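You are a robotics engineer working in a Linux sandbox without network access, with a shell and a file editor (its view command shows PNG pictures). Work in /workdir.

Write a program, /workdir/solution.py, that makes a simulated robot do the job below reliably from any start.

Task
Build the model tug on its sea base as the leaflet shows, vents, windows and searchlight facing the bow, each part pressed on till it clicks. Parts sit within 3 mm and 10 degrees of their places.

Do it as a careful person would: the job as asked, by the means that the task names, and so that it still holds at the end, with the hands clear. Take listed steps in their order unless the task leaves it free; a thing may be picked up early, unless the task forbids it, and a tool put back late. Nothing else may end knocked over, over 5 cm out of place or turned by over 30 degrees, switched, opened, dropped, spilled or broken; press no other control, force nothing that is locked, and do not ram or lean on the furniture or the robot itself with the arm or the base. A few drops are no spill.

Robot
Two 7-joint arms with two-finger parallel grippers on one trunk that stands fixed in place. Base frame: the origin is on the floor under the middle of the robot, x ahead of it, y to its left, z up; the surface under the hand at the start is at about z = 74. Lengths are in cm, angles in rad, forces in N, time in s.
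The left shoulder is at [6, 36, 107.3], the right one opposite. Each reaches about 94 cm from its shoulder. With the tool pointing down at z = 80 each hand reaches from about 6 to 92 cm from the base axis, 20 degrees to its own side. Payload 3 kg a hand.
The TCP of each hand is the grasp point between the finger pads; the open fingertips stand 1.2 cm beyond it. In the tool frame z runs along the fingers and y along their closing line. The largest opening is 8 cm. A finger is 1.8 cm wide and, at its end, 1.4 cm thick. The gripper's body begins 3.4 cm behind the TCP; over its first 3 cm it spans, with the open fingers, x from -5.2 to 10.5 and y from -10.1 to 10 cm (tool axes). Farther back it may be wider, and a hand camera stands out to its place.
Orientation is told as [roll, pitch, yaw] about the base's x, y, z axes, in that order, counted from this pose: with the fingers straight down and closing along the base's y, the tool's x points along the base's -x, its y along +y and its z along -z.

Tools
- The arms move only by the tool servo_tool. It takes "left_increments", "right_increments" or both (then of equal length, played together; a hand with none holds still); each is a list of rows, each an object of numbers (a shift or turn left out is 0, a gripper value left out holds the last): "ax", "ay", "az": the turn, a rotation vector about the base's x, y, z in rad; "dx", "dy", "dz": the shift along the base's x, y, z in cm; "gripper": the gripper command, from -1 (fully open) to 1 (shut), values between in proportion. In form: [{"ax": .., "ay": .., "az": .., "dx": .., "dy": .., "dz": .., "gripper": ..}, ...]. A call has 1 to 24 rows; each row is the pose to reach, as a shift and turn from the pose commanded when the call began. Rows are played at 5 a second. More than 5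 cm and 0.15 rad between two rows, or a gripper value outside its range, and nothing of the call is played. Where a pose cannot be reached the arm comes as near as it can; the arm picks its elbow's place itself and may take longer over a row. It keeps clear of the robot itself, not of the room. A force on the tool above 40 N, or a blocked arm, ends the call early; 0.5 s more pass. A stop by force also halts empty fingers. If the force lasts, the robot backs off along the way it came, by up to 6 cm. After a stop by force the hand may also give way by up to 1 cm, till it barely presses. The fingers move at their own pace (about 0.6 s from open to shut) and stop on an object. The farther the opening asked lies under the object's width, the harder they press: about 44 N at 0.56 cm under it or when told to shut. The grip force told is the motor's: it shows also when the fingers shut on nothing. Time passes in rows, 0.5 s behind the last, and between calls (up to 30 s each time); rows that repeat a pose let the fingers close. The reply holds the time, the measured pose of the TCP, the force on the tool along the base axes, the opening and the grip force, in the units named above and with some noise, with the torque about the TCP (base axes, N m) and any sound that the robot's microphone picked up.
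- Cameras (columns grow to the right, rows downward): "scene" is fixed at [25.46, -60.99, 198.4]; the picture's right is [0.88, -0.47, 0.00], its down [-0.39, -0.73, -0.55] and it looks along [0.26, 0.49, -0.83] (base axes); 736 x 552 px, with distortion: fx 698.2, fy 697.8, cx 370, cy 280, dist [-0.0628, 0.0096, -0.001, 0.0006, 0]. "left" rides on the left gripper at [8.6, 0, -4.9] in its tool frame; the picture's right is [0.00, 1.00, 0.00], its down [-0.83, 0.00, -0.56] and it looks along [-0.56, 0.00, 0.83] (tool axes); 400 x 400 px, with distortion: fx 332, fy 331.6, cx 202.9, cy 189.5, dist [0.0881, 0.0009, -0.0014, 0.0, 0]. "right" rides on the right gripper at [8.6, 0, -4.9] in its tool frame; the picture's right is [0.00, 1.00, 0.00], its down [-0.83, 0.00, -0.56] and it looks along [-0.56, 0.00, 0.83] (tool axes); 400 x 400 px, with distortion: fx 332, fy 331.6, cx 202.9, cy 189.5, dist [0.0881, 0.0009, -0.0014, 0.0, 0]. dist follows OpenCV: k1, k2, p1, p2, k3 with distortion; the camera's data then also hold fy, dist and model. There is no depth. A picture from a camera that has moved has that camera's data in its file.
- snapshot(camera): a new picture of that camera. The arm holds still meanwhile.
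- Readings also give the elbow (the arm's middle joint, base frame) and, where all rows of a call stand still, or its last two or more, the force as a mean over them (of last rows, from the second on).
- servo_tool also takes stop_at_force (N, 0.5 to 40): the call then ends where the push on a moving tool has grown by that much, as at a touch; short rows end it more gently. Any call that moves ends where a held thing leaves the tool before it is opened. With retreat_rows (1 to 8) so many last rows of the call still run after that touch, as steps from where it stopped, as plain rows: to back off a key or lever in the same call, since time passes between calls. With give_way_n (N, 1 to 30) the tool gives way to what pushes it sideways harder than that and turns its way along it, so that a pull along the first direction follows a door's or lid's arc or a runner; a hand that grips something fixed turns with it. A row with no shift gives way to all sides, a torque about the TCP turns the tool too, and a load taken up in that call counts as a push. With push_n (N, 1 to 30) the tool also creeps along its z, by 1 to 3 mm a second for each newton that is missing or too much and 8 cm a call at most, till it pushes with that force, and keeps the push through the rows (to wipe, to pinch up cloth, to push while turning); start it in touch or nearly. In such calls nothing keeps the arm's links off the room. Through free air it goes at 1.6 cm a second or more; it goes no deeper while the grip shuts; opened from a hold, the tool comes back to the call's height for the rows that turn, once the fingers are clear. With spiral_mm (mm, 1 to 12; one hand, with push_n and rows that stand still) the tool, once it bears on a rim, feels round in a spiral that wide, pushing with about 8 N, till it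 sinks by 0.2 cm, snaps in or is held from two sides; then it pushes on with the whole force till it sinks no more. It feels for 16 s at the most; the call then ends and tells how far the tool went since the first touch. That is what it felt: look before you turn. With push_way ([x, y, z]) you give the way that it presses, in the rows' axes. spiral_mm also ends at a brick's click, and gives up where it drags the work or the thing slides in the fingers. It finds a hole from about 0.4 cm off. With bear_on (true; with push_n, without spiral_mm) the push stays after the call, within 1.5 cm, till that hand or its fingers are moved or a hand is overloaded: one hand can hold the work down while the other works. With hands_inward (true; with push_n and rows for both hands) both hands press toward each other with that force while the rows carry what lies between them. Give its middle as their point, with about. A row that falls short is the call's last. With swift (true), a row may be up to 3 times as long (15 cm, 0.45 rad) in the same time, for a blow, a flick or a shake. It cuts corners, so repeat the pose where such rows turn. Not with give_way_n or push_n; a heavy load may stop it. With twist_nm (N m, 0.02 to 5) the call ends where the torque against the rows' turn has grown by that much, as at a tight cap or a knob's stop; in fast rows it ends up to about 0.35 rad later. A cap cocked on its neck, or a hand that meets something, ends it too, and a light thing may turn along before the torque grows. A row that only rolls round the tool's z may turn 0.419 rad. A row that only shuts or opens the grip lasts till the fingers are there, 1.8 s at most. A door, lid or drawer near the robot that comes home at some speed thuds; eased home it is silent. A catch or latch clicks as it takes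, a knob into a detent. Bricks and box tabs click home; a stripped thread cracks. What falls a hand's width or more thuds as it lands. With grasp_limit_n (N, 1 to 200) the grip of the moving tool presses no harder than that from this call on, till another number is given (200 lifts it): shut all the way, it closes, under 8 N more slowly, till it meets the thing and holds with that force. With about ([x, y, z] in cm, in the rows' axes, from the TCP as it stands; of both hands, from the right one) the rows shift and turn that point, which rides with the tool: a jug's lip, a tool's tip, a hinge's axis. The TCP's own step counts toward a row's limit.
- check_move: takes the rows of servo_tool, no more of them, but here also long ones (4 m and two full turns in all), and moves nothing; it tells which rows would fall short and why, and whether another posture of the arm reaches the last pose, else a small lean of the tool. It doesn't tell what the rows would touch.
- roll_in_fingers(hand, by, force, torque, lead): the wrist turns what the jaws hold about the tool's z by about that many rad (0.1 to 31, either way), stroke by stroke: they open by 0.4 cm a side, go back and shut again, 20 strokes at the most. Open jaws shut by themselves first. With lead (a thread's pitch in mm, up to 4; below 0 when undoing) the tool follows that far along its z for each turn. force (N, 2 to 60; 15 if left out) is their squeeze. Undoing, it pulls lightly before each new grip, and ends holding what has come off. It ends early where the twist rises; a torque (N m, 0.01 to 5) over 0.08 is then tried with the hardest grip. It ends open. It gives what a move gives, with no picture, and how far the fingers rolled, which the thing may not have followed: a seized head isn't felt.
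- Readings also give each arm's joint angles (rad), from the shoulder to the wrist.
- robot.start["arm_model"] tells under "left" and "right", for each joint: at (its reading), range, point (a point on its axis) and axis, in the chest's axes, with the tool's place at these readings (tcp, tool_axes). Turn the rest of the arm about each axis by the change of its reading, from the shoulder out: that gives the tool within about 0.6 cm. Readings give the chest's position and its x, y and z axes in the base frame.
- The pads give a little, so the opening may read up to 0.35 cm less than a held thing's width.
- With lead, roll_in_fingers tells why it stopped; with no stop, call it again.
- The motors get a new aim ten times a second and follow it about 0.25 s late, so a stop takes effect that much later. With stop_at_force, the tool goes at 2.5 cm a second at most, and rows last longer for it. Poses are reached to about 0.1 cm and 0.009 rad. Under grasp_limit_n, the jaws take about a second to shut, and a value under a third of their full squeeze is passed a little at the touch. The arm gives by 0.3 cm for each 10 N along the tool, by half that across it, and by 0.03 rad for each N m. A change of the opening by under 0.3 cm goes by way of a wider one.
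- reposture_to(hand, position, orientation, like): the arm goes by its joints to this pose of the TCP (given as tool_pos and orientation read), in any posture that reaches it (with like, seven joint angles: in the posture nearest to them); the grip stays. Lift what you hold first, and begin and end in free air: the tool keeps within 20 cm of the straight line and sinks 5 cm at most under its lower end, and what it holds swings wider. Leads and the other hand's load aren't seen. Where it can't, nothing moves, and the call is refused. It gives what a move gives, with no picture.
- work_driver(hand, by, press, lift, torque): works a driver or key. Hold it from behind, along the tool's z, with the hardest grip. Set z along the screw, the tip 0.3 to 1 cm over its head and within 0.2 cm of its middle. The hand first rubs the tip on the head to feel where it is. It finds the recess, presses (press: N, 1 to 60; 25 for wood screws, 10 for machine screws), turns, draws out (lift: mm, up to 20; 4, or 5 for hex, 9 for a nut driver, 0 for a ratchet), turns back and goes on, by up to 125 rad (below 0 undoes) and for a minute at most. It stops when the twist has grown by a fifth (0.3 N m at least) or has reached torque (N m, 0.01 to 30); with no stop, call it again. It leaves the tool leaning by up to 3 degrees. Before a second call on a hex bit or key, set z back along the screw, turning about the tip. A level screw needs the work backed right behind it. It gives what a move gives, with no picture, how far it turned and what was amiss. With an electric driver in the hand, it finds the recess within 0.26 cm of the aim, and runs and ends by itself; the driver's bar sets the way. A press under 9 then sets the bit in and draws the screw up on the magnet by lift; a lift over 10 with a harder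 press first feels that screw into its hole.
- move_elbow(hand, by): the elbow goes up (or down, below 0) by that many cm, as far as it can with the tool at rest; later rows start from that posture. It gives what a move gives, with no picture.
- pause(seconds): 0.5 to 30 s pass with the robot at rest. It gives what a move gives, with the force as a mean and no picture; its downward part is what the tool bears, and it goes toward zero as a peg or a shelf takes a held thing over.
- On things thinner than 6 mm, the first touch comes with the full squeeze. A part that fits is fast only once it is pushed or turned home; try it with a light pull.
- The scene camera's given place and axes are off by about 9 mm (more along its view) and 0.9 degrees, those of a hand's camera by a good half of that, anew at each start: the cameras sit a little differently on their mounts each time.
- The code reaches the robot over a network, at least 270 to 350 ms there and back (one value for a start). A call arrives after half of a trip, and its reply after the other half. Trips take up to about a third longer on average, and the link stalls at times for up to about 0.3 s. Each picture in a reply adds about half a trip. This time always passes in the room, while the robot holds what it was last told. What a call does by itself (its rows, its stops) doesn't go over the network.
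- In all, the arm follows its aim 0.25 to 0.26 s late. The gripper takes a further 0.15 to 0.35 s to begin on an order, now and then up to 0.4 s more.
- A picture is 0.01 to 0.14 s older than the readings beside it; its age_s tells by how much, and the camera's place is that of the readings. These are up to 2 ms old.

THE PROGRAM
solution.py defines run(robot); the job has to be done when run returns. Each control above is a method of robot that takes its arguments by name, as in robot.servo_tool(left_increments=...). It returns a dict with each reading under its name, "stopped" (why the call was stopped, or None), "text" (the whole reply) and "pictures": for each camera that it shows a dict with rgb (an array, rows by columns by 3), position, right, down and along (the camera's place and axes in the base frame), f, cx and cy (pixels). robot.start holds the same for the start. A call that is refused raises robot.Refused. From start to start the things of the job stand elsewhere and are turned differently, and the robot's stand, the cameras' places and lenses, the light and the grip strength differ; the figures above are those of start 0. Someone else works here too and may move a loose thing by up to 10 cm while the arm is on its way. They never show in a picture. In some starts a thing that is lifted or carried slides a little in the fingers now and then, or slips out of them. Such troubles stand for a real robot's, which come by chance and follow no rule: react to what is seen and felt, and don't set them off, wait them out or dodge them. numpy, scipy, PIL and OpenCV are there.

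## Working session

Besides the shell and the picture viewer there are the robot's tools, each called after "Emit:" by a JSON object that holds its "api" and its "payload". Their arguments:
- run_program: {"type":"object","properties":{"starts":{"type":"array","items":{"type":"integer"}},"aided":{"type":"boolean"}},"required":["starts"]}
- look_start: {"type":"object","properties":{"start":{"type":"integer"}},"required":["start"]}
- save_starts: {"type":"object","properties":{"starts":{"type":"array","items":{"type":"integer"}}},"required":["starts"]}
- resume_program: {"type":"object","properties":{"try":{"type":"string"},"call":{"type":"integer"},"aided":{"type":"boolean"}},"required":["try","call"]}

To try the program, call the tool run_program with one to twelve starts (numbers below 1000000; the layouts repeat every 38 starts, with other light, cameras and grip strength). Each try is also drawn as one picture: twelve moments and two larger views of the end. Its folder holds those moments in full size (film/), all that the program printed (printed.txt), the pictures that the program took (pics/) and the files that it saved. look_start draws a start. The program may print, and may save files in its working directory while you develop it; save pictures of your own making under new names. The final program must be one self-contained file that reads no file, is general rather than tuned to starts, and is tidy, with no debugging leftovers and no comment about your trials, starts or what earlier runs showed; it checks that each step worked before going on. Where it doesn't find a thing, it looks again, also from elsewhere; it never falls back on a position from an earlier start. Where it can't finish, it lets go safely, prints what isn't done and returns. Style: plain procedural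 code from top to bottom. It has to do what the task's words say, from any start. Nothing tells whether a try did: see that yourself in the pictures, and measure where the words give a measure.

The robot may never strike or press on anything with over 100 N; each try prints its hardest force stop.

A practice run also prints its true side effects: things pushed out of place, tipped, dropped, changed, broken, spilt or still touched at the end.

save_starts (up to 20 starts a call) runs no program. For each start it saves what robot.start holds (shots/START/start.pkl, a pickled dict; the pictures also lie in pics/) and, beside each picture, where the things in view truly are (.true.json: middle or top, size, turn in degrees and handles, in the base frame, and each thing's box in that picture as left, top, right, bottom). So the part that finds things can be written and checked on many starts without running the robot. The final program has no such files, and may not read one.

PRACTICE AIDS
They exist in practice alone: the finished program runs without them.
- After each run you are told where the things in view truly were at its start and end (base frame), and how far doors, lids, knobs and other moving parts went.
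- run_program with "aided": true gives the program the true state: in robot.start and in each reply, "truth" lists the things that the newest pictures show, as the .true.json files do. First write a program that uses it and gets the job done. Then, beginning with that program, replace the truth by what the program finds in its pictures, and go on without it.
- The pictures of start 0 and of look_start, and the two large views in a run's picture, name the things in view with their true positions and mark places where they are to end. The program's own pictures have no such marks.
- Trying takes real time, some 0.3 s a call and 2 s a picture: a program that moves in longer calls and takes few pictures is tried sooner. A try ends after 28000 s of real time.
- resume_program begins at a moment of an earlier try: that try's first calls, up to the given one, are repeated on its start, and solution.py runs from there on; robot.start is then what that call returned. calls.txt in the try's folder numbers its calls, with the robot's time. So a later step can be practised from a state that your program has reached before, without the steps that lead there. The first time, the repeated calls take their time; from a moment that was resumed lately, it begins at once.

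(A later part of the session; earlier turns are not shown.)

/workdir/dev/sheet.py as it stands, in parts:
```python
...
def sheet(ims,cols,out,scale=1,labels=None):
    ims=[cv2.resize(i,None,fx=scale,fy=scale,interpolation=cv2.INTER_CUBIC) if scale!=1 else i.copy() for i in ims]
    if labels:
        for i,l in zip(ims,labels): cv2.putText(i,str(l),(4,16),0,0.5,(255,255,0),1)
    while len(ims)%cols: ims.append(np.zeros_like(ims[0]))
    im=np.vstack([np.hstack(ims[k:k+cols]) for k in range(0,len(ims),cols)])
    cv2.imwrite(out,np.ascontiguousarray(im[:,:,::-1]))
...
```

```bash
cd /workdir && cat dev/cal0.py dev/explib.py dev/e6.py dev/kin0.py dev/sheet.py
```

```text
import sys,pickle,numpy as np,cv2
sys.path.insert(0,'dev')
from explib import *
from scipy.optimize import least_squares
L=pickle.load(open('runs/005_start13/log.pkl','rb'))
T={}
for t in pickle.load(open('runs/005_start13/truth.pkl','rb')): T.setdefault(t['name'],[]).append(t)
def campose(l,c):
    p=l['pic']; R=np.array([p['right'],p['down'],p['along']]).T
    u,s,vt=np.linalg.svd(R); R=u@vt
    return np.array(p['position'])+R@c[:3], R@Rot.from_rotvec(c[3:6]).as_matrix()
def Kof(l,c):
    p=l['pic']; return p['f']*(1+c[6]),p['fy']*(1+c[6]),p['cx']+c[7],p['cy']+c[8],np.array(p['dist'])+[c[9],0,0,0,0]
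def proj(l,c,P):
    o,R=campose(l,c); q=(P-o)@R; x=q[...,0]/q[...,2]; y=q[...,1]/q[...,2]
    f,fy,cx,cy,(k1,k2,p1,p2,k3)=Kof(l,c); r=x*x+y*y; g=1+r*(k1+r*(k2+r*k3))
    return np.stack([f*(x*g+2*p1*x*y+p2*(r+2*x*x))+cx,fy*(y*g+p1*(r+2*y*y)+2*p2*x*y)+cy],-1)
def back(l,c,uv,z):
    o,R=campose(l,c); f,fy,cx,cy,d=Kof(l,c)
    q=cv2.undistortPoints(uv.reshape(-1,1,2).astype(float),np.array([[f,0,cx],[0,fy,cy],[0,0,1]]),d).reshape(-1,2)
    ray=np.c_[q,np.ones(len(q))]@R.T
    return o+ray*((z-o[2])/ray[:,2])[:,None]
if __name__=='__main__':
    for i in (42,47,53,60):
        l=L[i]; h=l['cam']; p=np.array(l['state'][h+'_tool_pos']); R=rot(l['state'][h+'_orientation']); o,Rc=campose(l,np.zeros(10))
        print(np.round(R.T@(o-p),3),np.round(Rot.from_matrix(R.T@Rc).as_rotvec(),4),l['state'][h+'_tool_pos'],l['state'][h+'_orientation'],l['pic']['position'],l['pic']['age_s'])
    b=T['model sea base'][0]; Rb=Rz(np.radians(b['yaw'])); cb=np.array(b['centre'])
    idx=list(range(42,57)); res=0.05
    gx,gy=np.meshgrid(np.arange(-15,15,res),np.arange(-6.2,6.2,res))
    c=np.zeros(10); z=76.3
    for it,sr in enumerate((30,12,5,4)):
        P=np.stack([gx,gy,0*gx],-1)@Rb.T+[cb[0],cb[1],z]
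        O=[]
        for i in idx:
            uv=proj(L[i],c,P).astype(np.float32)
            m=(uv[...,0]>3)&(uv[...,0]<396)&(uv[...,1]>3)&(uv[...,1]<396)&~((uv[...,1]>295)&(np.abs(uv[...,0]-200)>130))
            g=cv2.remap(L[i]['pic']['rgb'][...,0].astype(np.float32),uv[...,0],uv[...,1],cv2.INTER_CUBIC)
            g=cv2.GaussianBlur(g,(0,0),1.5)-cv2.GaussianBlur(g,(0,0),8)
            for (x,y,sx,sy) in ((-5,1.3,3.3,2),(5.5,1.3,1.8,1.8),(9.5,-4.2,1.6,1.6)): m&=~((np.abs(gx-x)<sx)&(np.abs(gy-y)<sy))
            O.append((g,m,uv))
        M=[]; w=22
        for k in range(1,len(idx)):
            pa=[];pb=[]
            for r in range(w,gx.shape[0]-w,25):
                for q in range(w,gx.shape[1]-w,25):
                    if not(O[k][1][r-w:r+w+1,q-w:q+w+1].all() and O[0][1][r-w:r+w+1,q-w:q+w+1].all()): continue
                    r0,q0=max(0,r-w-sr),max(0,q-w-sr)
                    s=cv2.matchTemplate(O[0][0][r0:r+w+sr+1,q0:q+w+sr+1],O[k][0][r-w:r+w+1,q-w:q+w+1],cv2.TM_CCOEFF_NORMED)
                    a,bb=np.unravel_index(s.argmax(),s.shape)
                    if s.max()<0.8 or a in(0,s.shape[0]-1) or bb in (0,s.shape[1]-1): continue
                    da=0.5*(s[a-1,bb]-s[a+1,bb])/(s[a-1,bb]-2*s[a,bb]+s[a+1,bb]); db=0.5*(s[a,bb-1]-s[a,bb+1])/(s[a,bb-1]-2*s[a,bb]+s[a,bb+1])
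                    Pm=np.array([-15+res*(q0+bb+db+w),-6.2+res*(r0+a+da+w),0])@Rb.T+[cb[0],cb[1],z]
                    pa.append(proj(L[idx[0]],c,Pm)); pb.append(O[k][2][r,q])
            if pa: M.append((idx[k],np.array(pa),np.array(pb)))
        for free in ([0,1,2,3,4,5,6,7,8,9],[0,1,2,3,4,5,6],[0,1,2,3,4,5]):
            def f(v):
                cc=np.zeros(10); cc[free]=v[:-1]
                return np.concatenate([(back(L[42],cc,a,v[-1])-back(L[i],cc,b_,v[-1]))[:,:2].ravel() for i,a,b_ in M])
            s=least_squares(f,np.r_[c[free],z],loss='soft_l1',f_scale=0.03,x_scale='jac')
            print(it,sum(len(m[1]) for m in M),np.round(s.x,4),'mad',np.median(np.abs(s.fun)).round(4))
        c[:]=0; c[free]=s.x[:-1]; z=s.x[-1]
    for i,a,b_ in M:
        d=(back(L[42],c,a,z)-back(L[i],c,b_,z))[:,:2]; print(i,len(d),np.median(d,0).round(3),d.std(0).round(3))
    np.save('dev/cal13_left.npy',c)
import numpy as np, pickle, time
from scipy.spatial.transform import Rotation as Rot
R0=np.diag([-1.,1.,-1.])
CAM_P=np.array([8.6,0,-4.9])
CAM_R=np.array([[0,1,0],[-0.8276,0,-0.5613],[-0.5613,0,0.8276]]).T
def rot(rpy): return Rot.from_euler('xyz',rpy).as_matrix()@R0
def Rz(a): return Rot.from_euler('z',a).as_matrix()
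S={}
LOG=[]
def init(robot):
    S['robot']=robot; S['last']=robot.start
def pose(h):
    r=S['last']; return np.array(r[h+'_tool_pos'],float), rot(r[h+'_orientation'])
def note(r):
    if 'left_tool_pos' in r and 'right_tool_pos' in r: S['last']=r
    else: S['last']={**S['last'],**r}
    return r
def rows_to(h,p,R,g=None,step=4.0,astep=0.13):
    p0,Ra=S.get('cmd'+h) or pose(h)
    d=np.array(p)-p0; rv=Rot.from_matrix(R@Ra.T).as_rotvec()
    n=int(max(1,np.ceil(np.linalg.norm(d)/step),np.ceil(np.linalg.norm(rv)/astep)))
    rows=[]
    for i in range(1,n+1):
        t=i/n
        r=dict(zip(['dx','dy','dz','ax','ay','az'],map(float,np.r_[d*t,rv*t])))
        if g is not None: r['gripper']=g
        rows.append(r)
    return rows
def move(h,p,R,g=None,**kw):
    while True:
        rows=rows_to(h,p,R,g)
        r=note(S['robot'].servo_tool(**{h+'_increments':rows[:24]},**kw))
        if r['stopped']: print('STOP',r['stopped'])
        S['cmd'+h]=(np.array(p,float),R) if len(rows)<=24 and not r['stopped'] else None
        if len(rows)<=24 or r['stopped']: break
    q,Rq=pose(h)
    e=np.linalg.norm(q-p); ea=np.linalg.norm(Rot.from_matrix(R@Rq.T).as_rotvec())
    if e>0.6 or ea>0.03: print('short',h,np.round(p,1),round(e,2),round(ea,3))
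    return r
def snap(cam,tag=''):
    r=S['robot'].snapshot(camera=cam)
    LOG.append(dict(tag=tag,cam=cam,pic=r['pictures'][cam],state={k:v for k,v in {**S['last'],**r}.items() if k not in('pictures','text','arm_model')}))
    return r
def look(h,target,dist,R,tag=''):
    along=R@CAM_R[:,2]
    p=np.array(target)-along*dist-R@CAM_P
    move(h,p,R); return snap(h,tag)
def dump(name='log.pkl'): pickle.dump(LOG,open(name,'wb'))
def truth(name,k=0):
    return [t for t in S['robot'].start['truth'] if t['name']==name][k]
def hand_pts():
    g=[]
    for x in np.linspace(-3.2,3.2,4):
        for y in np.linspace(-10.3,10.3,12):
            for z in (-3.4,-6,-10): g.append([x,y,z])
    for x in np.linspace(3,10.6,6):
        for y in (-1.6,0,1.6):
            for z in (-3.0,-6): g.append([x,y,z])
    for y in (-5.5,-4,4,5.5):
        for x in (-1,1):
            for z in (1.2,0,-2): g.append([x,y,z])
    return np.array(g)
HP=hand_pts()
def clear(p,R,m=1.0):
    P=HP@R.T+p
    if P[:,2].min()<74+m: return False
    for t in S['robot'].start['truth']:
        Q=(P-t['centre'])@Rz(np.radians(t['yaw']))
        s=np.array(t['size'])/2+m
        if t['name']=='model leaflet':
            if ((np.abs(P[:,1]-t['centre'][1])<23)&((P[:,0]-(t['centre'][0]-9.65-2))*0.81>(P[:,2]-78)*0.59)).any(): return False
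            continue
        if (np.abs(Q)<s).all(1).any(): return False
    if ((P[:,1]<-34)&(P[:,0]>58)&(P[:,2]<86)).any(): return False
    return True
def reach(h,p,R):
    p0,Ra=pose(h)
    rows=rows_to(h,p,R,step=15,astep=0.5)
    r=S['robot'].check_move(**{h+'_increments':rows[:24]})
    return r
def brief(tag,r,h):
    extra=[l for l in r['text'].split('\n') if not l.startswith(('left','right','time','chest','stops so'))]; extra=[e[:90] for e in extra]
    print(tag,'t',r.get('time_s'),r[h+'_tool_pos'],r[h+'_orientation'],'F',r[h+'_wrist_force'],'T',r[h+'_torque'],'w',r[h+'_gripper_width'],r[h+'_gripper_force'],extra)
def G(w): return float(np.clip(1-w/4,-1,1))
YAW={'left':0.0,'right':0.0}
def go(h,p,yaw,tilt=(0,0,0),g=None):
    # yaw in degrees, unwrapped
    T=Rot.from_rotvec(np.radians(tilt)).as_matrix()
    if abs(yaw-YAW[h])>150:
        move(h,(pose(h)[0]+p)/2,T@rot([0,0,np.radians((yaw+YAW[h])/2)]),g)
    YAW[h]=yaw
    return move(h,np.array(p,float),T@rot([0,0,np.radians(yaw)]),g)
def hold(h,n=2,**kw):
    r=note(S['robot'].servo_tool(**{h+'_increments':[dict(kw)]*n}))
    if not kw: S['cmd'+h]=None
    return r
def tr(name,cam):
    r=snap(cam,'tr '+name)
    print('   truth',[(t['centre'],t['yaw'],t['tilt'],t['foot_top_z']) for t in r['truth'] if t['name']==name])

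def now(name,h,near):
    r=snap(h,'find '+name)
    t=min([t for t in r['truth'] if t['name']==name],key=lambda t:np.hypot(*(np.array(t['centre'][:2])-near)))
    return np.array(t['centre'][:2]),t['yaw']
def pick(h,name,xy,z,yaw,dyaw,w,tilt=(0,0,0),off=(0,0)):
    p0,_=pose(h)
    if p0[2]<90: go(h,[p0[0],p0[1],92],YAW[h])
    ax=Rot.from_rotvec(np.radians(tilt)).as_matrix()[:,2]
    p=np.array([*xy,z])
    go(h,np.r_[p[:2],92],yaw+dyaw,tilt,G(w)); go(h,p+ax*7,yaw+dyaw,tilt); hold(h)
    xy,y2=now(name,h,xy); p=np.array([*(xy+off),z]); yaw+=(y2-yaw+180)%360-180
    go(h,p+ax*3,yaw+dyaw,tilt); hold(h); go(h,p,yaw+dyaw,tilt); brief('down',hold(h),h); snap(h,'open '+name)
    brief('shut '+name,hold(h,3,gripper=1),h); tr(name,h)
    go(h,p+ax*3+[0,0,9],yaw+dyaw,tilt); brief('lift',hold(h),h); tr(name,h)
def show(h,name,d):
    o='right' if h=='left' else 'left'; s=1 if h=='left' else -1
    go(h,[50,s*14,104],0)
    move(h,[50,s*12,104],rot([-s*np.pi/2,0,0]))
    R=Rz(s*np.pi/2)@rot([0,-0.97,0])
    move(o,[45,-s*30,104],R)
    look(o,[50,s*(12-2),104],d+2,R,'under '+name); hold(o); snap(o,'under '+name)
    move(o,[45,-s*40,104],R); YAW[o]=s*90
    go(h,[50,s*14,104],0)
def place(h,name,xy,z,yaw,w,tilt=(0,0,0),push=15,mode=0):
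    p=np.array([*xy,z])
    go(h,[*xy,max(z+8,92)],yaw,tilt); go(h,p+[0,0,3],yaw,tilt); hold(h); tr(name,h); go(h,p+[0,0,1.3],yaw,tilt); brief('above',hold(h),h);  snap(h,'above '+name)
    print('   want',np.round(p,2))
    S['cmd'+h]=None
    if mode==0:
        r=note(S['robot'].servo_tool(**{h+'_increments':[{}]*4},push_n=push,spiral_mm=3,push_way=[0,0,-1])); brief('spiral',r,h); tr(name,h)
    else:
        for f in (4,8,12,16,20,25):
            r=note(S['robot'].servo_tool(**{h+'_increments':[{}]*6},push_n=f,push_way=[0,0,-1],bear_on=True)); brief(f'push{f}',r,h)
            if 'snap' in r['text']: break
        tr(name,h)
    if 'snap' not in r['text']:
        r=note(S['robot'].servo_tool(**{h+'_increments':[{}]*4},push_n=28,spiral_mm=3,push_way=[0,0,-1])); brief('spiral2',r,h); tr(name,h)
    brief('open',hold(h,3,gripper=G(w)),h)
    q,R=pose(h); move(h,q+[0,0,9],R); hold(h); tr(name,h)
BY=np.radians(-163.66); BC=np.array([54.68,5.25])
def on(x,y): return BC+Rz(BY)[:2,:2]@[x,y]
def park(h): go(h,np.r_[pose(h)[0][:2],100],YAW[h]); go(h,[40,45 if h=='left' else -45,104],0)

def run(robot):
    init(robot); YAW['left']=0; YAW['right']=90
    try:
        hold('left'); hold('right'); park('right')
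        place('left','deckhouse',on(0,1.2),75.74+5.4,-163.66,5,mode=1)
        park('left'); D=74+2.4+3+2.2
        pick('right','cowl vent',(58.3,-25.45),77.1,-170,90,3.2)
        show('right','cowl vent',12); park('left')
        place('right','cowl vent',on(-2.2,1.2+1.05),D+3.1,-73.66,2.6,mode=1)
        pick('right','cowl vent',(69,-19.1),77.1,14,-90,3.2)
        place('right','cowl vent',on(-2.2,1.2-1.05),D+3.1,106.34,2.6,mode=0,push=20)
        pick('right','lifeboat',(69.8,-9.7),75.4,84,0,3.2)
        place('right','lifeboat',on(-5.1,1.2),D+1.4,16.34,2.8,mode=1)
        pick('right','model smokestack',(54,-14.6),78.2,-29,45.3,4)
        show('right','model smokestack',12); park('left')
        place('right','model smokestack',on(1,1.2),D+4.2,16.34,3.6,mode=1)
        park('right')
        pick('left','wheelhouse',(75.9,23.5),76,-23,0,5)
        show('left','wheelhouse',12); park('right')
        place('left','wheelhouse',on(4.7,1.2),D+2,-163.66,4.6,mode=1)
        pick('left','wheelhouse roof',(51.2,22.4),75.35,30,-180,5.6)
        show('left','wheelhouse roof',12); park('right')
        place('left','wheelhouse roof',on(4.7,1.2),D+2.6+1.35,16.34,5.2,mode=1)
        park('left')
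        pick('right','model mast',(80.1,-25.3),82.0,85,-90,2.5)
        place('right','model mast',on(9.1,1.2),D-2.2+8,-73.66,1.6,mode=1)
        pick('right','model winch',(56.7,-21.2),75.5,60,0,4.2)
        place('right','model winch',on(-9.8,1.2),D-2.2+1.5,196.34,3.8,mode=1)
        park('right')
        pick('left','model buoy',(86.5,32.4),75.6,111,-111,4,(0,-15,0))
        show('left','model buoy',12); park('right')
        place('left','model buoy',on(9.2,-4.3),76.4+1.6,-73.66,3.6,Rz(np.radians(-73.66))@[0,-15,0],mode=1)
        park('left')
    finally: dump()
import pickle,numpy as np
np.set_printoptions(precision=2,suppress=True,linewidth=160)
exec(open('src/a_head.py').read())
st=pickle.load(open('shots/13/start.pkl','rb'))
def fk(h,q):
    a=st['arm_model'][h]; R=np.eye(3); t=np.zeros(3)
    for j in range(7):
        ax=R@a['axis'][j]; p=R@a['point'][j]+t; s=turn(ax*(q[j]-a['at'][j])); R=s@R; t=s@(t-p)+p
    return R@a['tcp']+t+st['chest position'], R@np.array(a['tool_axes']).T
L=pickle.load(open('runs/005_start13/log.pkl','rb'))+pickle.load(open('runs/008_start13/log.pkl','rb'))
for l in L[::9]+[l for l in L if 'hull' in l['tag'] or 'buoy' in l['tag']][:12]:
    h=l['cam']; s=l['state']; q=np.array(s[h+'_joint angles']); p,R=fk(h,q)
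    print(h[0],np.array(s[h+'_tool_pos']).round(0),np.array(s[h+'_orientation']),q,p-s[h+'_tool_pos'])
import sys,pickle,numpy as np,cv2
def sheet(ims,cols,out,scale=1,labels=None):
    ims=[cv2.resize(i,None,fx=scale,fy=scale,interpolation=cv2.INTER_CUBIC) if scale!=1 else i.copy() for i in ims]
    if labels:
        for i,l in zip(ims,labels): cv2.putText(i,str(l),(4,16),0,0.5,(255,255,0),1)
    while len(ims)%cols: ims.append(np.zeros_like(ims[0]))
    im=np.vstack([np.hstack(ims[k:k+cols]) for k in range(0,len(ims),cols)])
    cv2.imwrite(out,np.ascontiguousarray(im[:,:,::-1]))
if __name__=='__main__':
    L=pickle.load(open(sys.argv[1],'rb'))
    idx=eval(sys.argv[2]); 
    sheet([np.ascontiguousarray(L[i]['pic']['rgb'][::-1,::-1]) for i in idx],int(sys.argv[3]),sys.argv[5] if len(sys.argv)>5 else 'view/s.png',float(sys.argv[4]),[f"{i} {L[i]['tag']}" for i in idx])
```

View /workdir/start0/pics/000_scene.png

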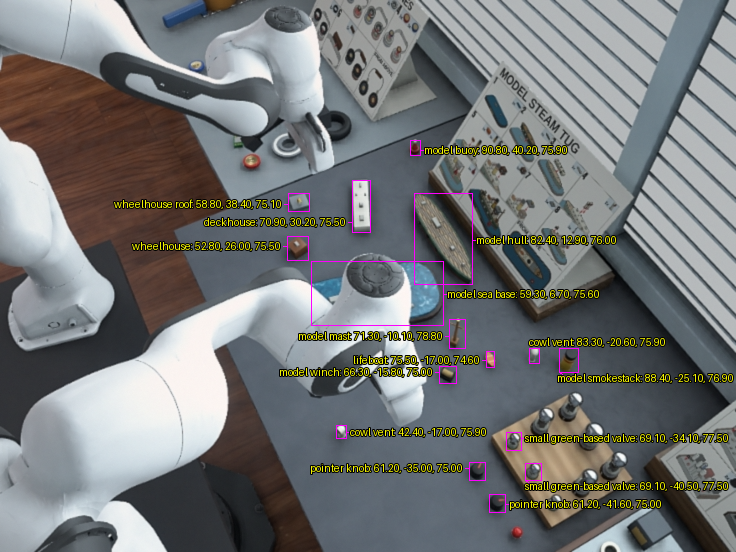

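```bash
cd /workdir && python3 - <<'E'
import pickle,numpy as np,sys
sys.path.insert(0,'dev')
from sheet import sheet
ims=[];lab=[]
for s in (0,3,5,8,11,16):
    st=pickle.load(open(f'shots/{s}/start.pkl','rb'))
    for h in ('left','right'):
        ims.append(np.ascontiguousarray(st['pictures'][h]['rgb'][::-1,::-1])); lab.append(f'{s} {h}')
sheet(ims,4,'view/s.png',0.9,lab)
print([k for k in st.keys()])
print({k:v for k,v in st['pictures']['left'].items() if k!='rgb'})
print(st['arm_model']['left'])
E
cat shots/3/pics/*scene.true.json | head -c 2500; ls shots/3/pics
```

```text
['stopped', 'text', 'time_s', 'left_tool_pos', 'left_orientation', 'left_wrist_force', 'left_torque', 'left_gripper_width', 'left_gripper_force', 'left_joint angles', 'left_elbow', 'right_tool_pos', 'right_orientation', 'right_wrist_force', 'right_torque', 'right_gripper_width', 'right_gripper_force', 'right_joint angles', 'right_elbow', 'chest position', 'chest axes', 'pictures', 'arm_model']
{'position': array([ 43.56,  32.6 , 108.44]), 'right': array([ 1.e-03,  1.e+00, -7.e-04]), 'down': array([ 8.270e-01, -5.000e-04,  5.623e-01]), 'along': array([ 0.5623, -0.0011, -0.827 ]), 'f': 332.0, 'cx': 202.9, 'cy': 189.5, 'fy': 331.6, 'dist': array([ 0.0881,  0.0009, -0.0014,  0.    ,  0.    ]), 'model': 'radial', 'age_s': 0.035}
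{'at': [0.00524, -0.21223, 0.06615, 2.40489, 0.01728, 0.94876, 0.05986], 'range': [[-2.86234, 2.86234], [-1.72788, 1.72788], [-2.86234, 2.86234], [0.10472, 3.03687], [-2.86234, 2.86234], [-0.57596, 3.12414], [-3.64774, 2.07694]], 'point': [[6.0, 36.0, 0.0], [6.0, 36.0, 0.0], [-0.66, 36.04, 30.89], [7.39, 35.45, 32.63], [43.33, 33.15, 16.95], [43.33, 33.15, 16.95], [52.11, 32.62, 6.25]], 'axis': [[0.0, 0.0, -1.0], [0.0053, 1.0, 0.0], [0.2107, -0.0011, -0.9776], [0.0699, 0.9975, 0.0139], [-0.8112, 0.0487, 0.5828], [0.0599, 0.9982, -0.0001], [0.0001, 0.0001, 1.0]], 'slides': [False, False, False, False, False, False, False], 'tcp': [52.11, 32.62, -3.75], 'tool_axes': [[-1.0, 0.0, 0.0001], [0.0, 1.0, -0.0001], [-0.0001, -0.0001, -1.0]]}
{"time_s": 0.0, "things": [{"name": "model sea base", "centre": [66.9, -9.1, 75.6], "size": [33.0, 14.6, 3.3], "yaw": -87.0, "tilt": 0, "foot_top_z": [74.0, 77.3], "box": [332, 217, 489, 358]}, {"name": "model hull", "centre": [80.1, -14.1, 76.0], "size": [26.0, 5.6, 3.9], "yaw": -90.0, "tilt": 0, "foot_top_z": [74.0, 77.9], "box": [468, 256, 539, 330]}, {"name": "deckhouse", "centre": [84.7, 21.4, 75.5], "size": [13.8, 3.6, 3.1], "yaw": -45.0, "tilt": 0, "foot_top_z": [74.0, 77.1]}, {"name": "wheelhouse", "centre": [53.8, 24.2, 75.5], "size": [3.2, 3.4, 3.1], "yaw": 48.0, "tilt": 0, "foot_top_z": [74.0, 77.1], "box": [260, 183, 283, 205]}, {"name": "wheelhouse roof", "centre": [53.0, -12.5, 75.1], "size": [3.9, 4.0, 2.3], "yaw": 105.0, "tilt": 0, "foot_top_z": [74.0, 76.3], "box": [319, 308, 353, 335]}, {"name": "cowl vent", "centre": [50.4, -5.0, 75.9], "size": [1.4, 1.5, 3.8], "yaw": 163.0, "tilt": 0, "foot_top_z": [74.0, 77.8], "box": [298, 279, 309, 301]}, {"name": "cowl vent", "centre": [54.2, -18.8, 75.9], "size": [1.4, 1.5, 3.8], "yaw":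 87.0, "tilt": 0, "foot_top_z": [74.0, 77.8], "box": [352, 328, 363, 352]}, {"name": "model smokestack", "centre": [50.8, -36.0, 76.9], "size": [2.4, 2.4, 5.8], "yaw": -127.0, "tilt": 0, "foot_top_z": [74.0, 79.8], "box": [377, 414, 395, 456]}, {"name": "lifeboat", "centre": [88.8, -39.1, 74.6], "size": [3.4, 1.6, 1.3], "yaw": -172.0, "tilt": 0, "foot_top_z": [74.0, 75.3], "box": [626, 359, 643, 375]}, {"name": "model winch", "centre": [69.1, -40.9, 75.0], "size": [2.0, 2.6, 2.1], "yaw": -77.0, "tilt": 0, "foot_top_z": [74.0, 76.1], "box": [514, 410, 539, 437]}, {"name": "model mast", "centre": [59.6, -42.4, 78.8], "size": [1.5, 3.4, 9.7], "yaw": -38.0, "tilt": 0, "foot_top_z": [74.0, 83.7], "box": [463, 416, 480, 468]}, {"name": "model buoy", "centre": [77.9, 7.1, 75.9], "size": [2.3, 2.3, 3.8], "yaw": -93.0, "tilt": 0, "foot_top_z": [74.0, 77.8]}, {"name": "baffle ring", "centre": [64.0, 36.0, 74.8], "size": [8.4, 8.4, 1.6], "yaw": -90.0, "tilt": 0, "foot_top_z": [74.0, 75.6], "box": [282, 144, 321, 168]}, {"name": "red speaker capsule", "centre": [53.8, 35.0, 74.8], "size": [4.2, 4.2, 1.7], "yaw": -90.0, "tilt": 0, "foot_top_z": [74.0, 75.7], "box": [246, 161, 267, 177]}, {"name": "small green-based valve", "centre": [69.1, -54.1, 77.5], "size": [2.1, 2.1, 5.4], "yaw": -110.0, "tilt": 0, "foot_top_z": [74.8, 80.2], "box": [582, 478, 608, 509]}, {"name": "pointer knob", "centre": [61.2, -55.0, 75.0], "size": [2.5, 000_left.json
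000_left.png
000_left.true.json
000_right.json
000_right.png
000_right.true.json
000_scene.json
000_scene.png
000_scene.true.json
```

View /workdir/view/s.png

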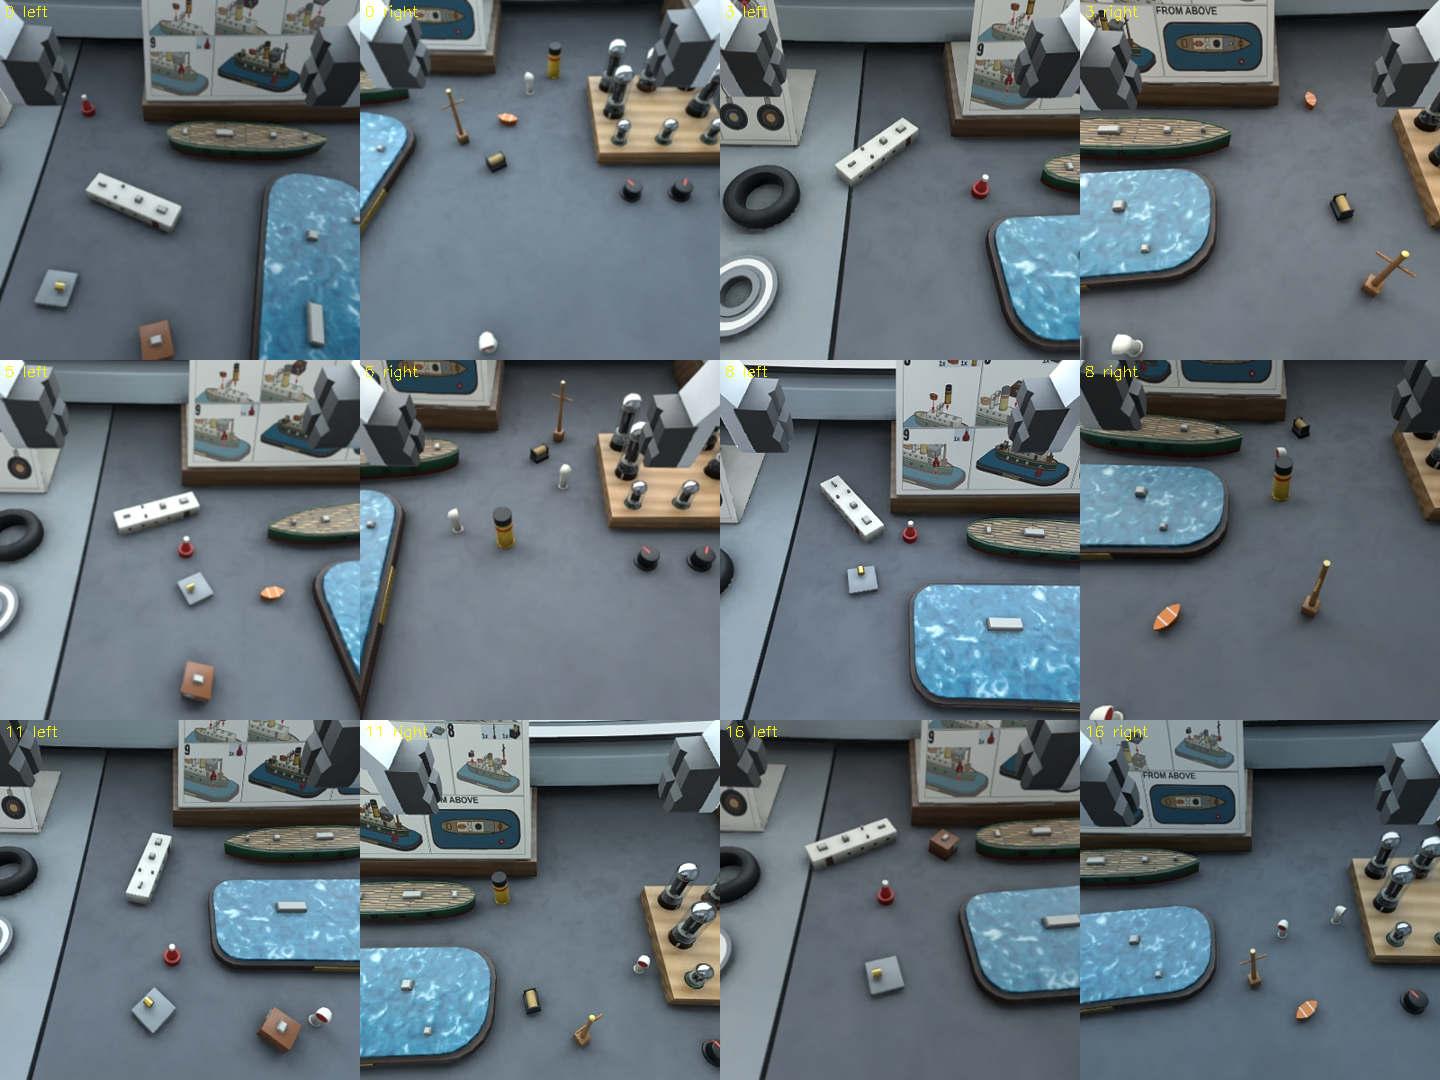

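```bash
cd /workdir && python3 - <<'E'
import json,glob,numpy as np,pickle
names={}
for s in range(20):
    seen={}
    for f in glob.glob(f'shots/{s}/pics/*.true.json'):
        for t in json.load(open(f))['things']:
            seen[(t['name'],tuple(t['centre']))]=t
    for (n,c),t in seen.items(): names.setdefault(n,[]).append((s,*c,*t['size'],t['yaw']))
for n,v in names.items():
    a=np.array(v); print(f'{n[:30]:30s}',len(v),'x',a[:,1].min(),a[:,1].max(),'y',a[:,2].min(),a[:,2].max(),'z',a[0,3],'size',a[0,4:7], set(a[:,7]) if len(set(a[:,7]))<4 else '')
st=pickle.load(open('shots/3/start.pkl','rb')); print(st['arm_model']['right']['range'][6], st['text'][:600])
for s in range(0,20,3):
    st=pickle.load(open(f'shots/{s}/start.pkl','rb')); print(st['left_tool_pos'],st['right_tool_pos'],st['left_orientation'],st['chest position'],st['pictures']['left']['f'],st['pictures']['left']['dist'],st['pictures']['left']['rgb'].shape)
E
python3 - <<'E'
import pickle
P,_=pickle.load(open('/workdir/dev/fit.pkl','rb'))
for n,p in P.items(): print(n,' '.join(f'{k}={v:.2f}' for k,v in p.items()))
E
```

```text
model sea base                 20 x 48.8 67.6 y -11.6 14.6 z 75.6 size [33.  14.6  3.3] 
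model hull                     20 x 74.8 82.4 y -14.1 19.7 z 76.0 size [26.   5.6  3.9] 
deckhouse                      20 x 45.7 89.1 y 15.5 43.7 z 75.5 size [13.8  3.6  3.1] 
wheelhouse                     20 x 43.4 77.7 y -5.1 44.5 z 75.5 size [3.2 3.4 3.1] 
wheelhouse roof                20 x 46.0 87.1 y -12.5 39.5 z 75.1 size [3.9 4.  2.3] 
cowl vent                      40 x 42.4 85.0 y -41.6 8.0 z 75.9 size [1.4 1.5 3.8] 
model smokestack               20 x 44.0 88.4 y -39.0 9.0 z 76.9 size [2.4 2.4 5.8] 
lifeboat                       20 x 45.6 88.8 y -39.1 17.6 z 74.6 size [3.4 1.6 1.3] 
model winch                    20 x 48.6 85.4 y -40.9 11.7 z 75.0 size [2.  2.6 2.1] 
model mast                     20 x 47.2 91.5 y -42.4 -10.1 z 78.8 size [1.5 3.4 9.7] 
model buoy                     20 x 56.6 90.8 y 7.1 40.2 z 75.9 size [2.3 2.3 3.8] 
pointer knob                   22 x 56.2 61.2 y -56.6 -30.0 z 75.0 size [2.5 2.5 2. ] {np.float64(-55.0), np.float64(-115.0)}
small green-based valve        24 x 64.1 69.1 y -54.1 -29.1 z 77.5 size [2.1 2.1 5.4] {np.float64(-110.0), np.float64(-60.0)}
black-based power valve        24 x 70.1 81.5 y -49.1 -29.1 z 79.6 size [3.1 3.1 9.6] {np.float64(-125.0), np.float64(-65.0)}
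red speaker capsule            5 x 48.8 53.8 y 35.0 55.0 z 74.8 size [4.2 4.2 1.7] {np.float64(-90.0)}
baffle ring                    4 x 59.0 64.0 y 36.0 56.0 z 74.8 size [8.4 8.4 1.6] {np.float64(-90.0)}
model leaflet                  1 x 94.0 94.0 y 2.4 2.4 z 91.3 size [42.  19.3 26.5] {np.float64(-90.0)}
[-3.64774, 2.07694] time_s: 0.0
left_tool_pos: [63.32, 18.48, 103.93]
left_orientation: [0.0, 0.0, 0.0]
left_wrist_force: [-1.1, 0.2, -0.5]
left_torque: [0.03, 0.0, 0.01]
left_gripper_width: 8.01
left_gripper_force: 0.1
left_joint angles: [0.199, 0.183, 0.103, 1.916, -0.021, 1.042, 0.312]
left_elbow: [19.23, 32.23, 137.02]
right_tool_pos: [58.64, -30.64, 101.39]
right_orientation: [0.0, 0.0, 0.0]
right_wrist_force: [0.1, -0.3, 0.2]
right_torque: [0.0, 0.01, 0.0]
right_gripper_width: 7.97
right_gripper_force: 0.0
right_joint angles: [0.091, 0.01, 0.01, 2.213, 0.0, 0.92, 0.101]
right_elbow: [14.42, -35.31, 138.87]

[56.31, 23.66, 106.76] [47.16, -22.04, 103.93] [0.0, 0.0, 0.0] [0.01, 0.0, 107.29] 332.0 [ 0.0881  0.0009 -0.0014  0.      0.    ] (400, 400, 3)
[63.32, 18.48, 103.93] [58.64, -30.64, 101.39] [0.0, 0.0, 0.0] [-0.01, -0.0, 107.32] 332.0 [ 0.0881  0.0009 -0.0014  0.      0.    ] (400, 400, 3)
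[53.19, 17.43, 107.9] [62.27, -25.42, 100.03] [0.0, 0.0, 0.0] [-0.0, 0.02, 107.31] 332.0 [ 0.0881  0.0009 -0.0014  0.      0.    ] (400, 400, 3)
[44.36, 32.68, 101.12] [54.49, -11.11, 99.46] [0.0, 0.0, 0.0] [-0.01, -0.01, 107.31] 332.0 [ 0.0881  0.0009 -0.0014  0.      0.    ] (400, 400, 3)
[45.83, 27.65, 102.1] [58.88, -22.95, 108.72] [0.0, 0.0, 0.002] [0.01, -0.0, 107.3] 332.0 [ 0.0881  0.0009 -0.0014  0.      0.    ] (400, 400, 3)
[52.75, 26.39, 99.88] [60.75, -16.02, 98.71] [0.0, 0.0, 0.0] [0.01, -0.01, 107.31] 332.0 [ 0.0881  0.0009 -0.0014  0.      0.    ] (400, 400, 3)
[47.57, 25.97, 105.04] [53.12, -20.73, 106.39] [0.0, 0.0, 0.0] [-0.01, 0.01, 107.31] 332.0 [ 0.0881  0.0009 -0.0014  0.      0.    ] (400, 400, 3)
model sea base lx=15.87 lx2=15.83 ly=6.65 a0=3.70 x1=-15.42 y1=5.15 x2=-14.31 y2=6.19 x3=-12.94 x4=11.08 x5=12.73 y5=6.36 x6=14.63 y6=5.09 x7=15.61 y7=3.26 a1=1.67 sx=1.04 sy=1.09 h0=1.73 h=2.33 nx=3.51 ny=7.30 nz0=0.34 nz1=1.51 p1x=-4.98 py=1.19 p1l=4.01 p1w=1.38 ph=0.96 p2x=5.51 p2l=1.16 p3x=9.20 p3y=-4.29 p3l=0.78 p3h=0.75 bv=0.13 sl=0.27
model hull xa=-12.80 xb=12.77 w1=0.76 w2=1.40 w3=2.07 w4=2.46 w5=2.69 w6=2.75 w7=2.65 w8=2.46 w9=2.01 w10=1.16 sx=0.96 sy=0.92 z1=0.74 z2=2.50 z3=2.92 h=3.00 dx=1.00 dy=0.94 p1x=-9.86 p1l=0.84 p1w=1.26 p1h=0.47 p2x=-3.56 p2l=2.85 p2w=1.25 p2h=0.67 p3x=4.14 p3l=1.03 p4x=9.04 p4l=0.62 p4h=0.88 bv=0.16 sl=0.42
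deckhouse l=6.83 w=1.76 h=2.13 d0=4.00 d1=4.83 dz0=0.12 dz1=1.86 pr=0.33 px=-5.21 pd=2.20 pz=1.24 p1x=-5.09 p1l=1.18 p1w=0.43 p1h=0.62 p2x=-2.20 p2y=1.05 p2l=0.39 p2h=0.73 p3x=0.99 p3l=0.89 p3h=0.92 p4x=4.68 p4l=1.37 p4w=0.98 p4h=0.63 bv=0.11 sl=0.20
wheelhouse l=1.56 w=1.67 h=2.58 s0=0.11 s1=1.31 z0=1.29 z1=2.31 fd=1.05 fw=0.41 px=-0.00 pl=1.18 pw=0.77 ph=0.52 bv=0.13 sl=0.20
wheelhouse roof l=1.89 w=1.95 h=0.92 z=1.76 sx=0.80 x0=0.31 x1=1.27 r=0.49 r2=0.38
cowl vent fr=0.69 fh=0.18 r=0.56 z=3.09 x0=-0.66 r0=0.19 x1=-0.40 r1=0.55 x2=-0.01 r2=0.71 x3=0.66 r3=0.75 mr=0.63
model smokestack fr=1.24 fh=0.31 r=1.11 z1=3.58 z2=4.09 z3=4.60 h=5.84 r2=1.13
lifeboat l=1.73 w2=0.47 w1=0.75 w0=0.80 sx=0.82 sy=0.86 h=1.29 bx=0.60 bw=0.07 by=0.75 bh=1.34
model winch l=0.99 w=1.28 h=0.74 cl=0.78 c0=1.07 c1=1.29 ch=2.05 r=0.59 z=1.42
model mast l=0.73 h=1.73 r0=0.36 r1=0.23 z1=9.19 r2=0.29 top=9.70 y=1.71 r3=0.15 z=7.38
model buoy r=1.15 h=1.21 r0=0.80 r1=0.27 z1=3.19 r2=0.39 top=3.77
```

```bash
cd /workdir && python3 - <<'E'
import pickle
L=pickle.load(open('runs/008_start13/log.pkl','rb'))
print([(i,l['tag']) for i,l in enumerate(L)])
E
head -c 1500 runs/008_start13/printed.txt; tail -3 runs/008_start13/calls.txt | cut -c1-400
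```

```text
[(0, 'tr deckhouse'), (1, 'above deckhouse'), (2, 'tr deckhouse'), (3, 'tr deckhouse'), (4, 'find cowl vent'), (5, 'open cowl vent'), (6, 'tr cowl vent'), (7, 'tr cowl vent'), (8, 'under cowl vent'), (9, 'under cowl vent'), (10, 'tr cowl vent'), (11, 'above cowl vent'), (12, 'tr cowl vent'), (13, 'tr cowl vent'), (14, 'find cowl vent'), (15, 'open cowl vent'), (16, 'tr cowl vent'), (17, 'tr cowl vent'), (18, 'tr cowl vent'), (19, 'above cowl vent'), (20, 'tr cowl vent'), (21, 'tr cowl vent'), (22, 'find lifeboat'), (23, 'open lifeboat'), (24, 'tr lifeboat'), (25, 'tr lifeboat'), (26, 'tr lifeboat'), (27, 'above lifeboat'), (28, 'tr lifeboat'), (29, 'tr lifeboat'), (30, 'find model smokestack'), (31, 'open model smokestack'), (32, 'tr model smokestack'), (33, 'tr model smokestack'), (34, 'under model smokestack'), (35, 'under model smokestack'), (36, 'tr model smokestack'), (37, 'above model smokestack'), (38, 'tr model smokestack'), (39, 'tr model smokestack'), (40, 'tr model smokestack'), (41, 'find wheelhouse'), (42, 'open wheelhouse'), (43, 'tr wheelhouse'), (44, 'tr wheelhouse'), (45, 'under wheelhouse'), (46, 'under wheelhouse'), (47, 'tr wheelhouse'), (48, 'above wheelhouse'), (49, 'tr wheelhouse'), (50, 'tr wheelhouse'), (51, 'tr wheelhouse'), (52, 'find wheelhouse roof'), (53, 'open wheelhouse roof'), (54, 'tr wheelhouse roof'), (55, 'tr wheelhouse roof'), (56, 'under wheelhouse roof'), (57, 'under wheelhouse roof'), (58, 'tr wheelhouse roof'), (59, 'above wheelhouse roof'), (60, 'tr wheelhouse roof'), (61, 'tr wheelhouse roof'), (62, 'find model mast'), (63, 'open model mast'), (64, 'tr model mast'), (65, 'tr model mast'), (66, 'tr model mast'), (67, 'above model mast'), (68, 'tr model mast'), (69, 'tr model mast'), (70, 'tr model mast'), (71, 'find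 model winch'), (72, 'open model winch'), (73, 'tr model winch'), (74, 'tr model winch'), (75, 'tr model winch'), (76, 'above model winch'), (77, 'tr model winch'), (78, 'tr model winch'), (79, 'find model buoy'), (80, 'open model buoy'), (81, 'tr model buoy'), (82, 'tr model buoy'), (83, 'under model buoy'), (84, 'under model buoy'), (85, 'tr model buoy'), (86, 'above model buoy'), (87, 'tr model buoy'), (88, 'tr model buoy'), (89, 'tr model buoy')]
   truth [([55.2, 4.1, 84.1], -164.0, 0, [82.5, 85.6])]
above t 120.5 [55.05, 4.08, 82.32] [0.0, 0.0, -2.85] F [0.1, -1.1, -0.2] T [0.01, 0.01, 0.0] w 3.56 29.7 []
   want [55.02  4.1  81.14]
push4 t 122.9 [54.97, 4.01, 81.6] [0.002, -0.002, -2.852] F [-1.9, -1.5, 2.2] T [-0.03, 0.1, -0.02] w 3.56 29.4 []
push8 t 124.9 [54.91, 4.04, 81.15] [0.0, -0.002, -2.852] F [-6.1, 1.6, 7.6] T [0.05, 0.16, -0.02] w 3.56 30.0 ['heard: snap']
   truth [([55.1, 4.1, 81.0], -163.0, 0, [79.4, 82.5])]
open t 127.2 [55.03, 4.08, 80.85] [0.0, -0.002, -2.852] F [-0.7, -0.8, -0.2] T [0.03, 0.0, 0.01] w 4.97 0.1 []
   truth [([55.1, 4.1, 81.0], -163.0, 0, [79.4, 82.5])]
down t 147.9 [58.22, -25.48, 77.08] [0.002, -0.002, -1.398] F [-0.1, 0.8, 0.6] T [0.0, 0.0, 0.02] w 3.24 0.1 []
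shut cowl vent t 150.2 [58.23, -25.48, 77.07] [-0.007, -0.002, -1.398] F [0.6, -0.1, 0.2] T [0.01, -0.02, 0.03] w 1.24 29.7 []
   truth [([58.3, -25.6, 75.9], -170.0, 1, [74.0, 77.9]), ([69.0, -19.1, 75.9], 14.0, 0, [74.0, 77.8])]
lift t 153.4 [58.4, -25.37, 88.99] [0.004, 0.007, -1.396] F [-0.3, 1.1, 0.0] T [-0.03, 0.03, -0.03] w 1.24 29.2 []
   truth [([58.4, -25.4, 87.8], -170.0, 1, [85.9, 89.8]), ([69.0, -19.1, 75.9], 14.0, 0, [74.0, 77.8])]
   truth [([57.3, 3.5, 86.4], -164.0, 1, [84.5, 88.4]), ([69.0, -19.1, 75.9], 14.0, 0, [74.0, 77.8])]
above t 188.9 [57.48, 3.77, 86.08] [-0.005, 0.004, -1.283] F [-0.3, 0.3, 0.2] T [0.01, 0.0, 0.0] w 1.24 29.8 []
   want [57.42  3.71 84.7 ]
push4 t 191.3 [57.44, 3.78, 85.06] [-0.0423 691.0 s snapshot
424 692.9 s servo_tool
425 695.7 s servo_tool
```

```bash
cd /workdir && python3 dev/sheet.py runs/008_start13/log.pkl "[1,4,11,19,27,35,37,48,59,76,84,86]" 4 0.9
```

```text
(no output)
```

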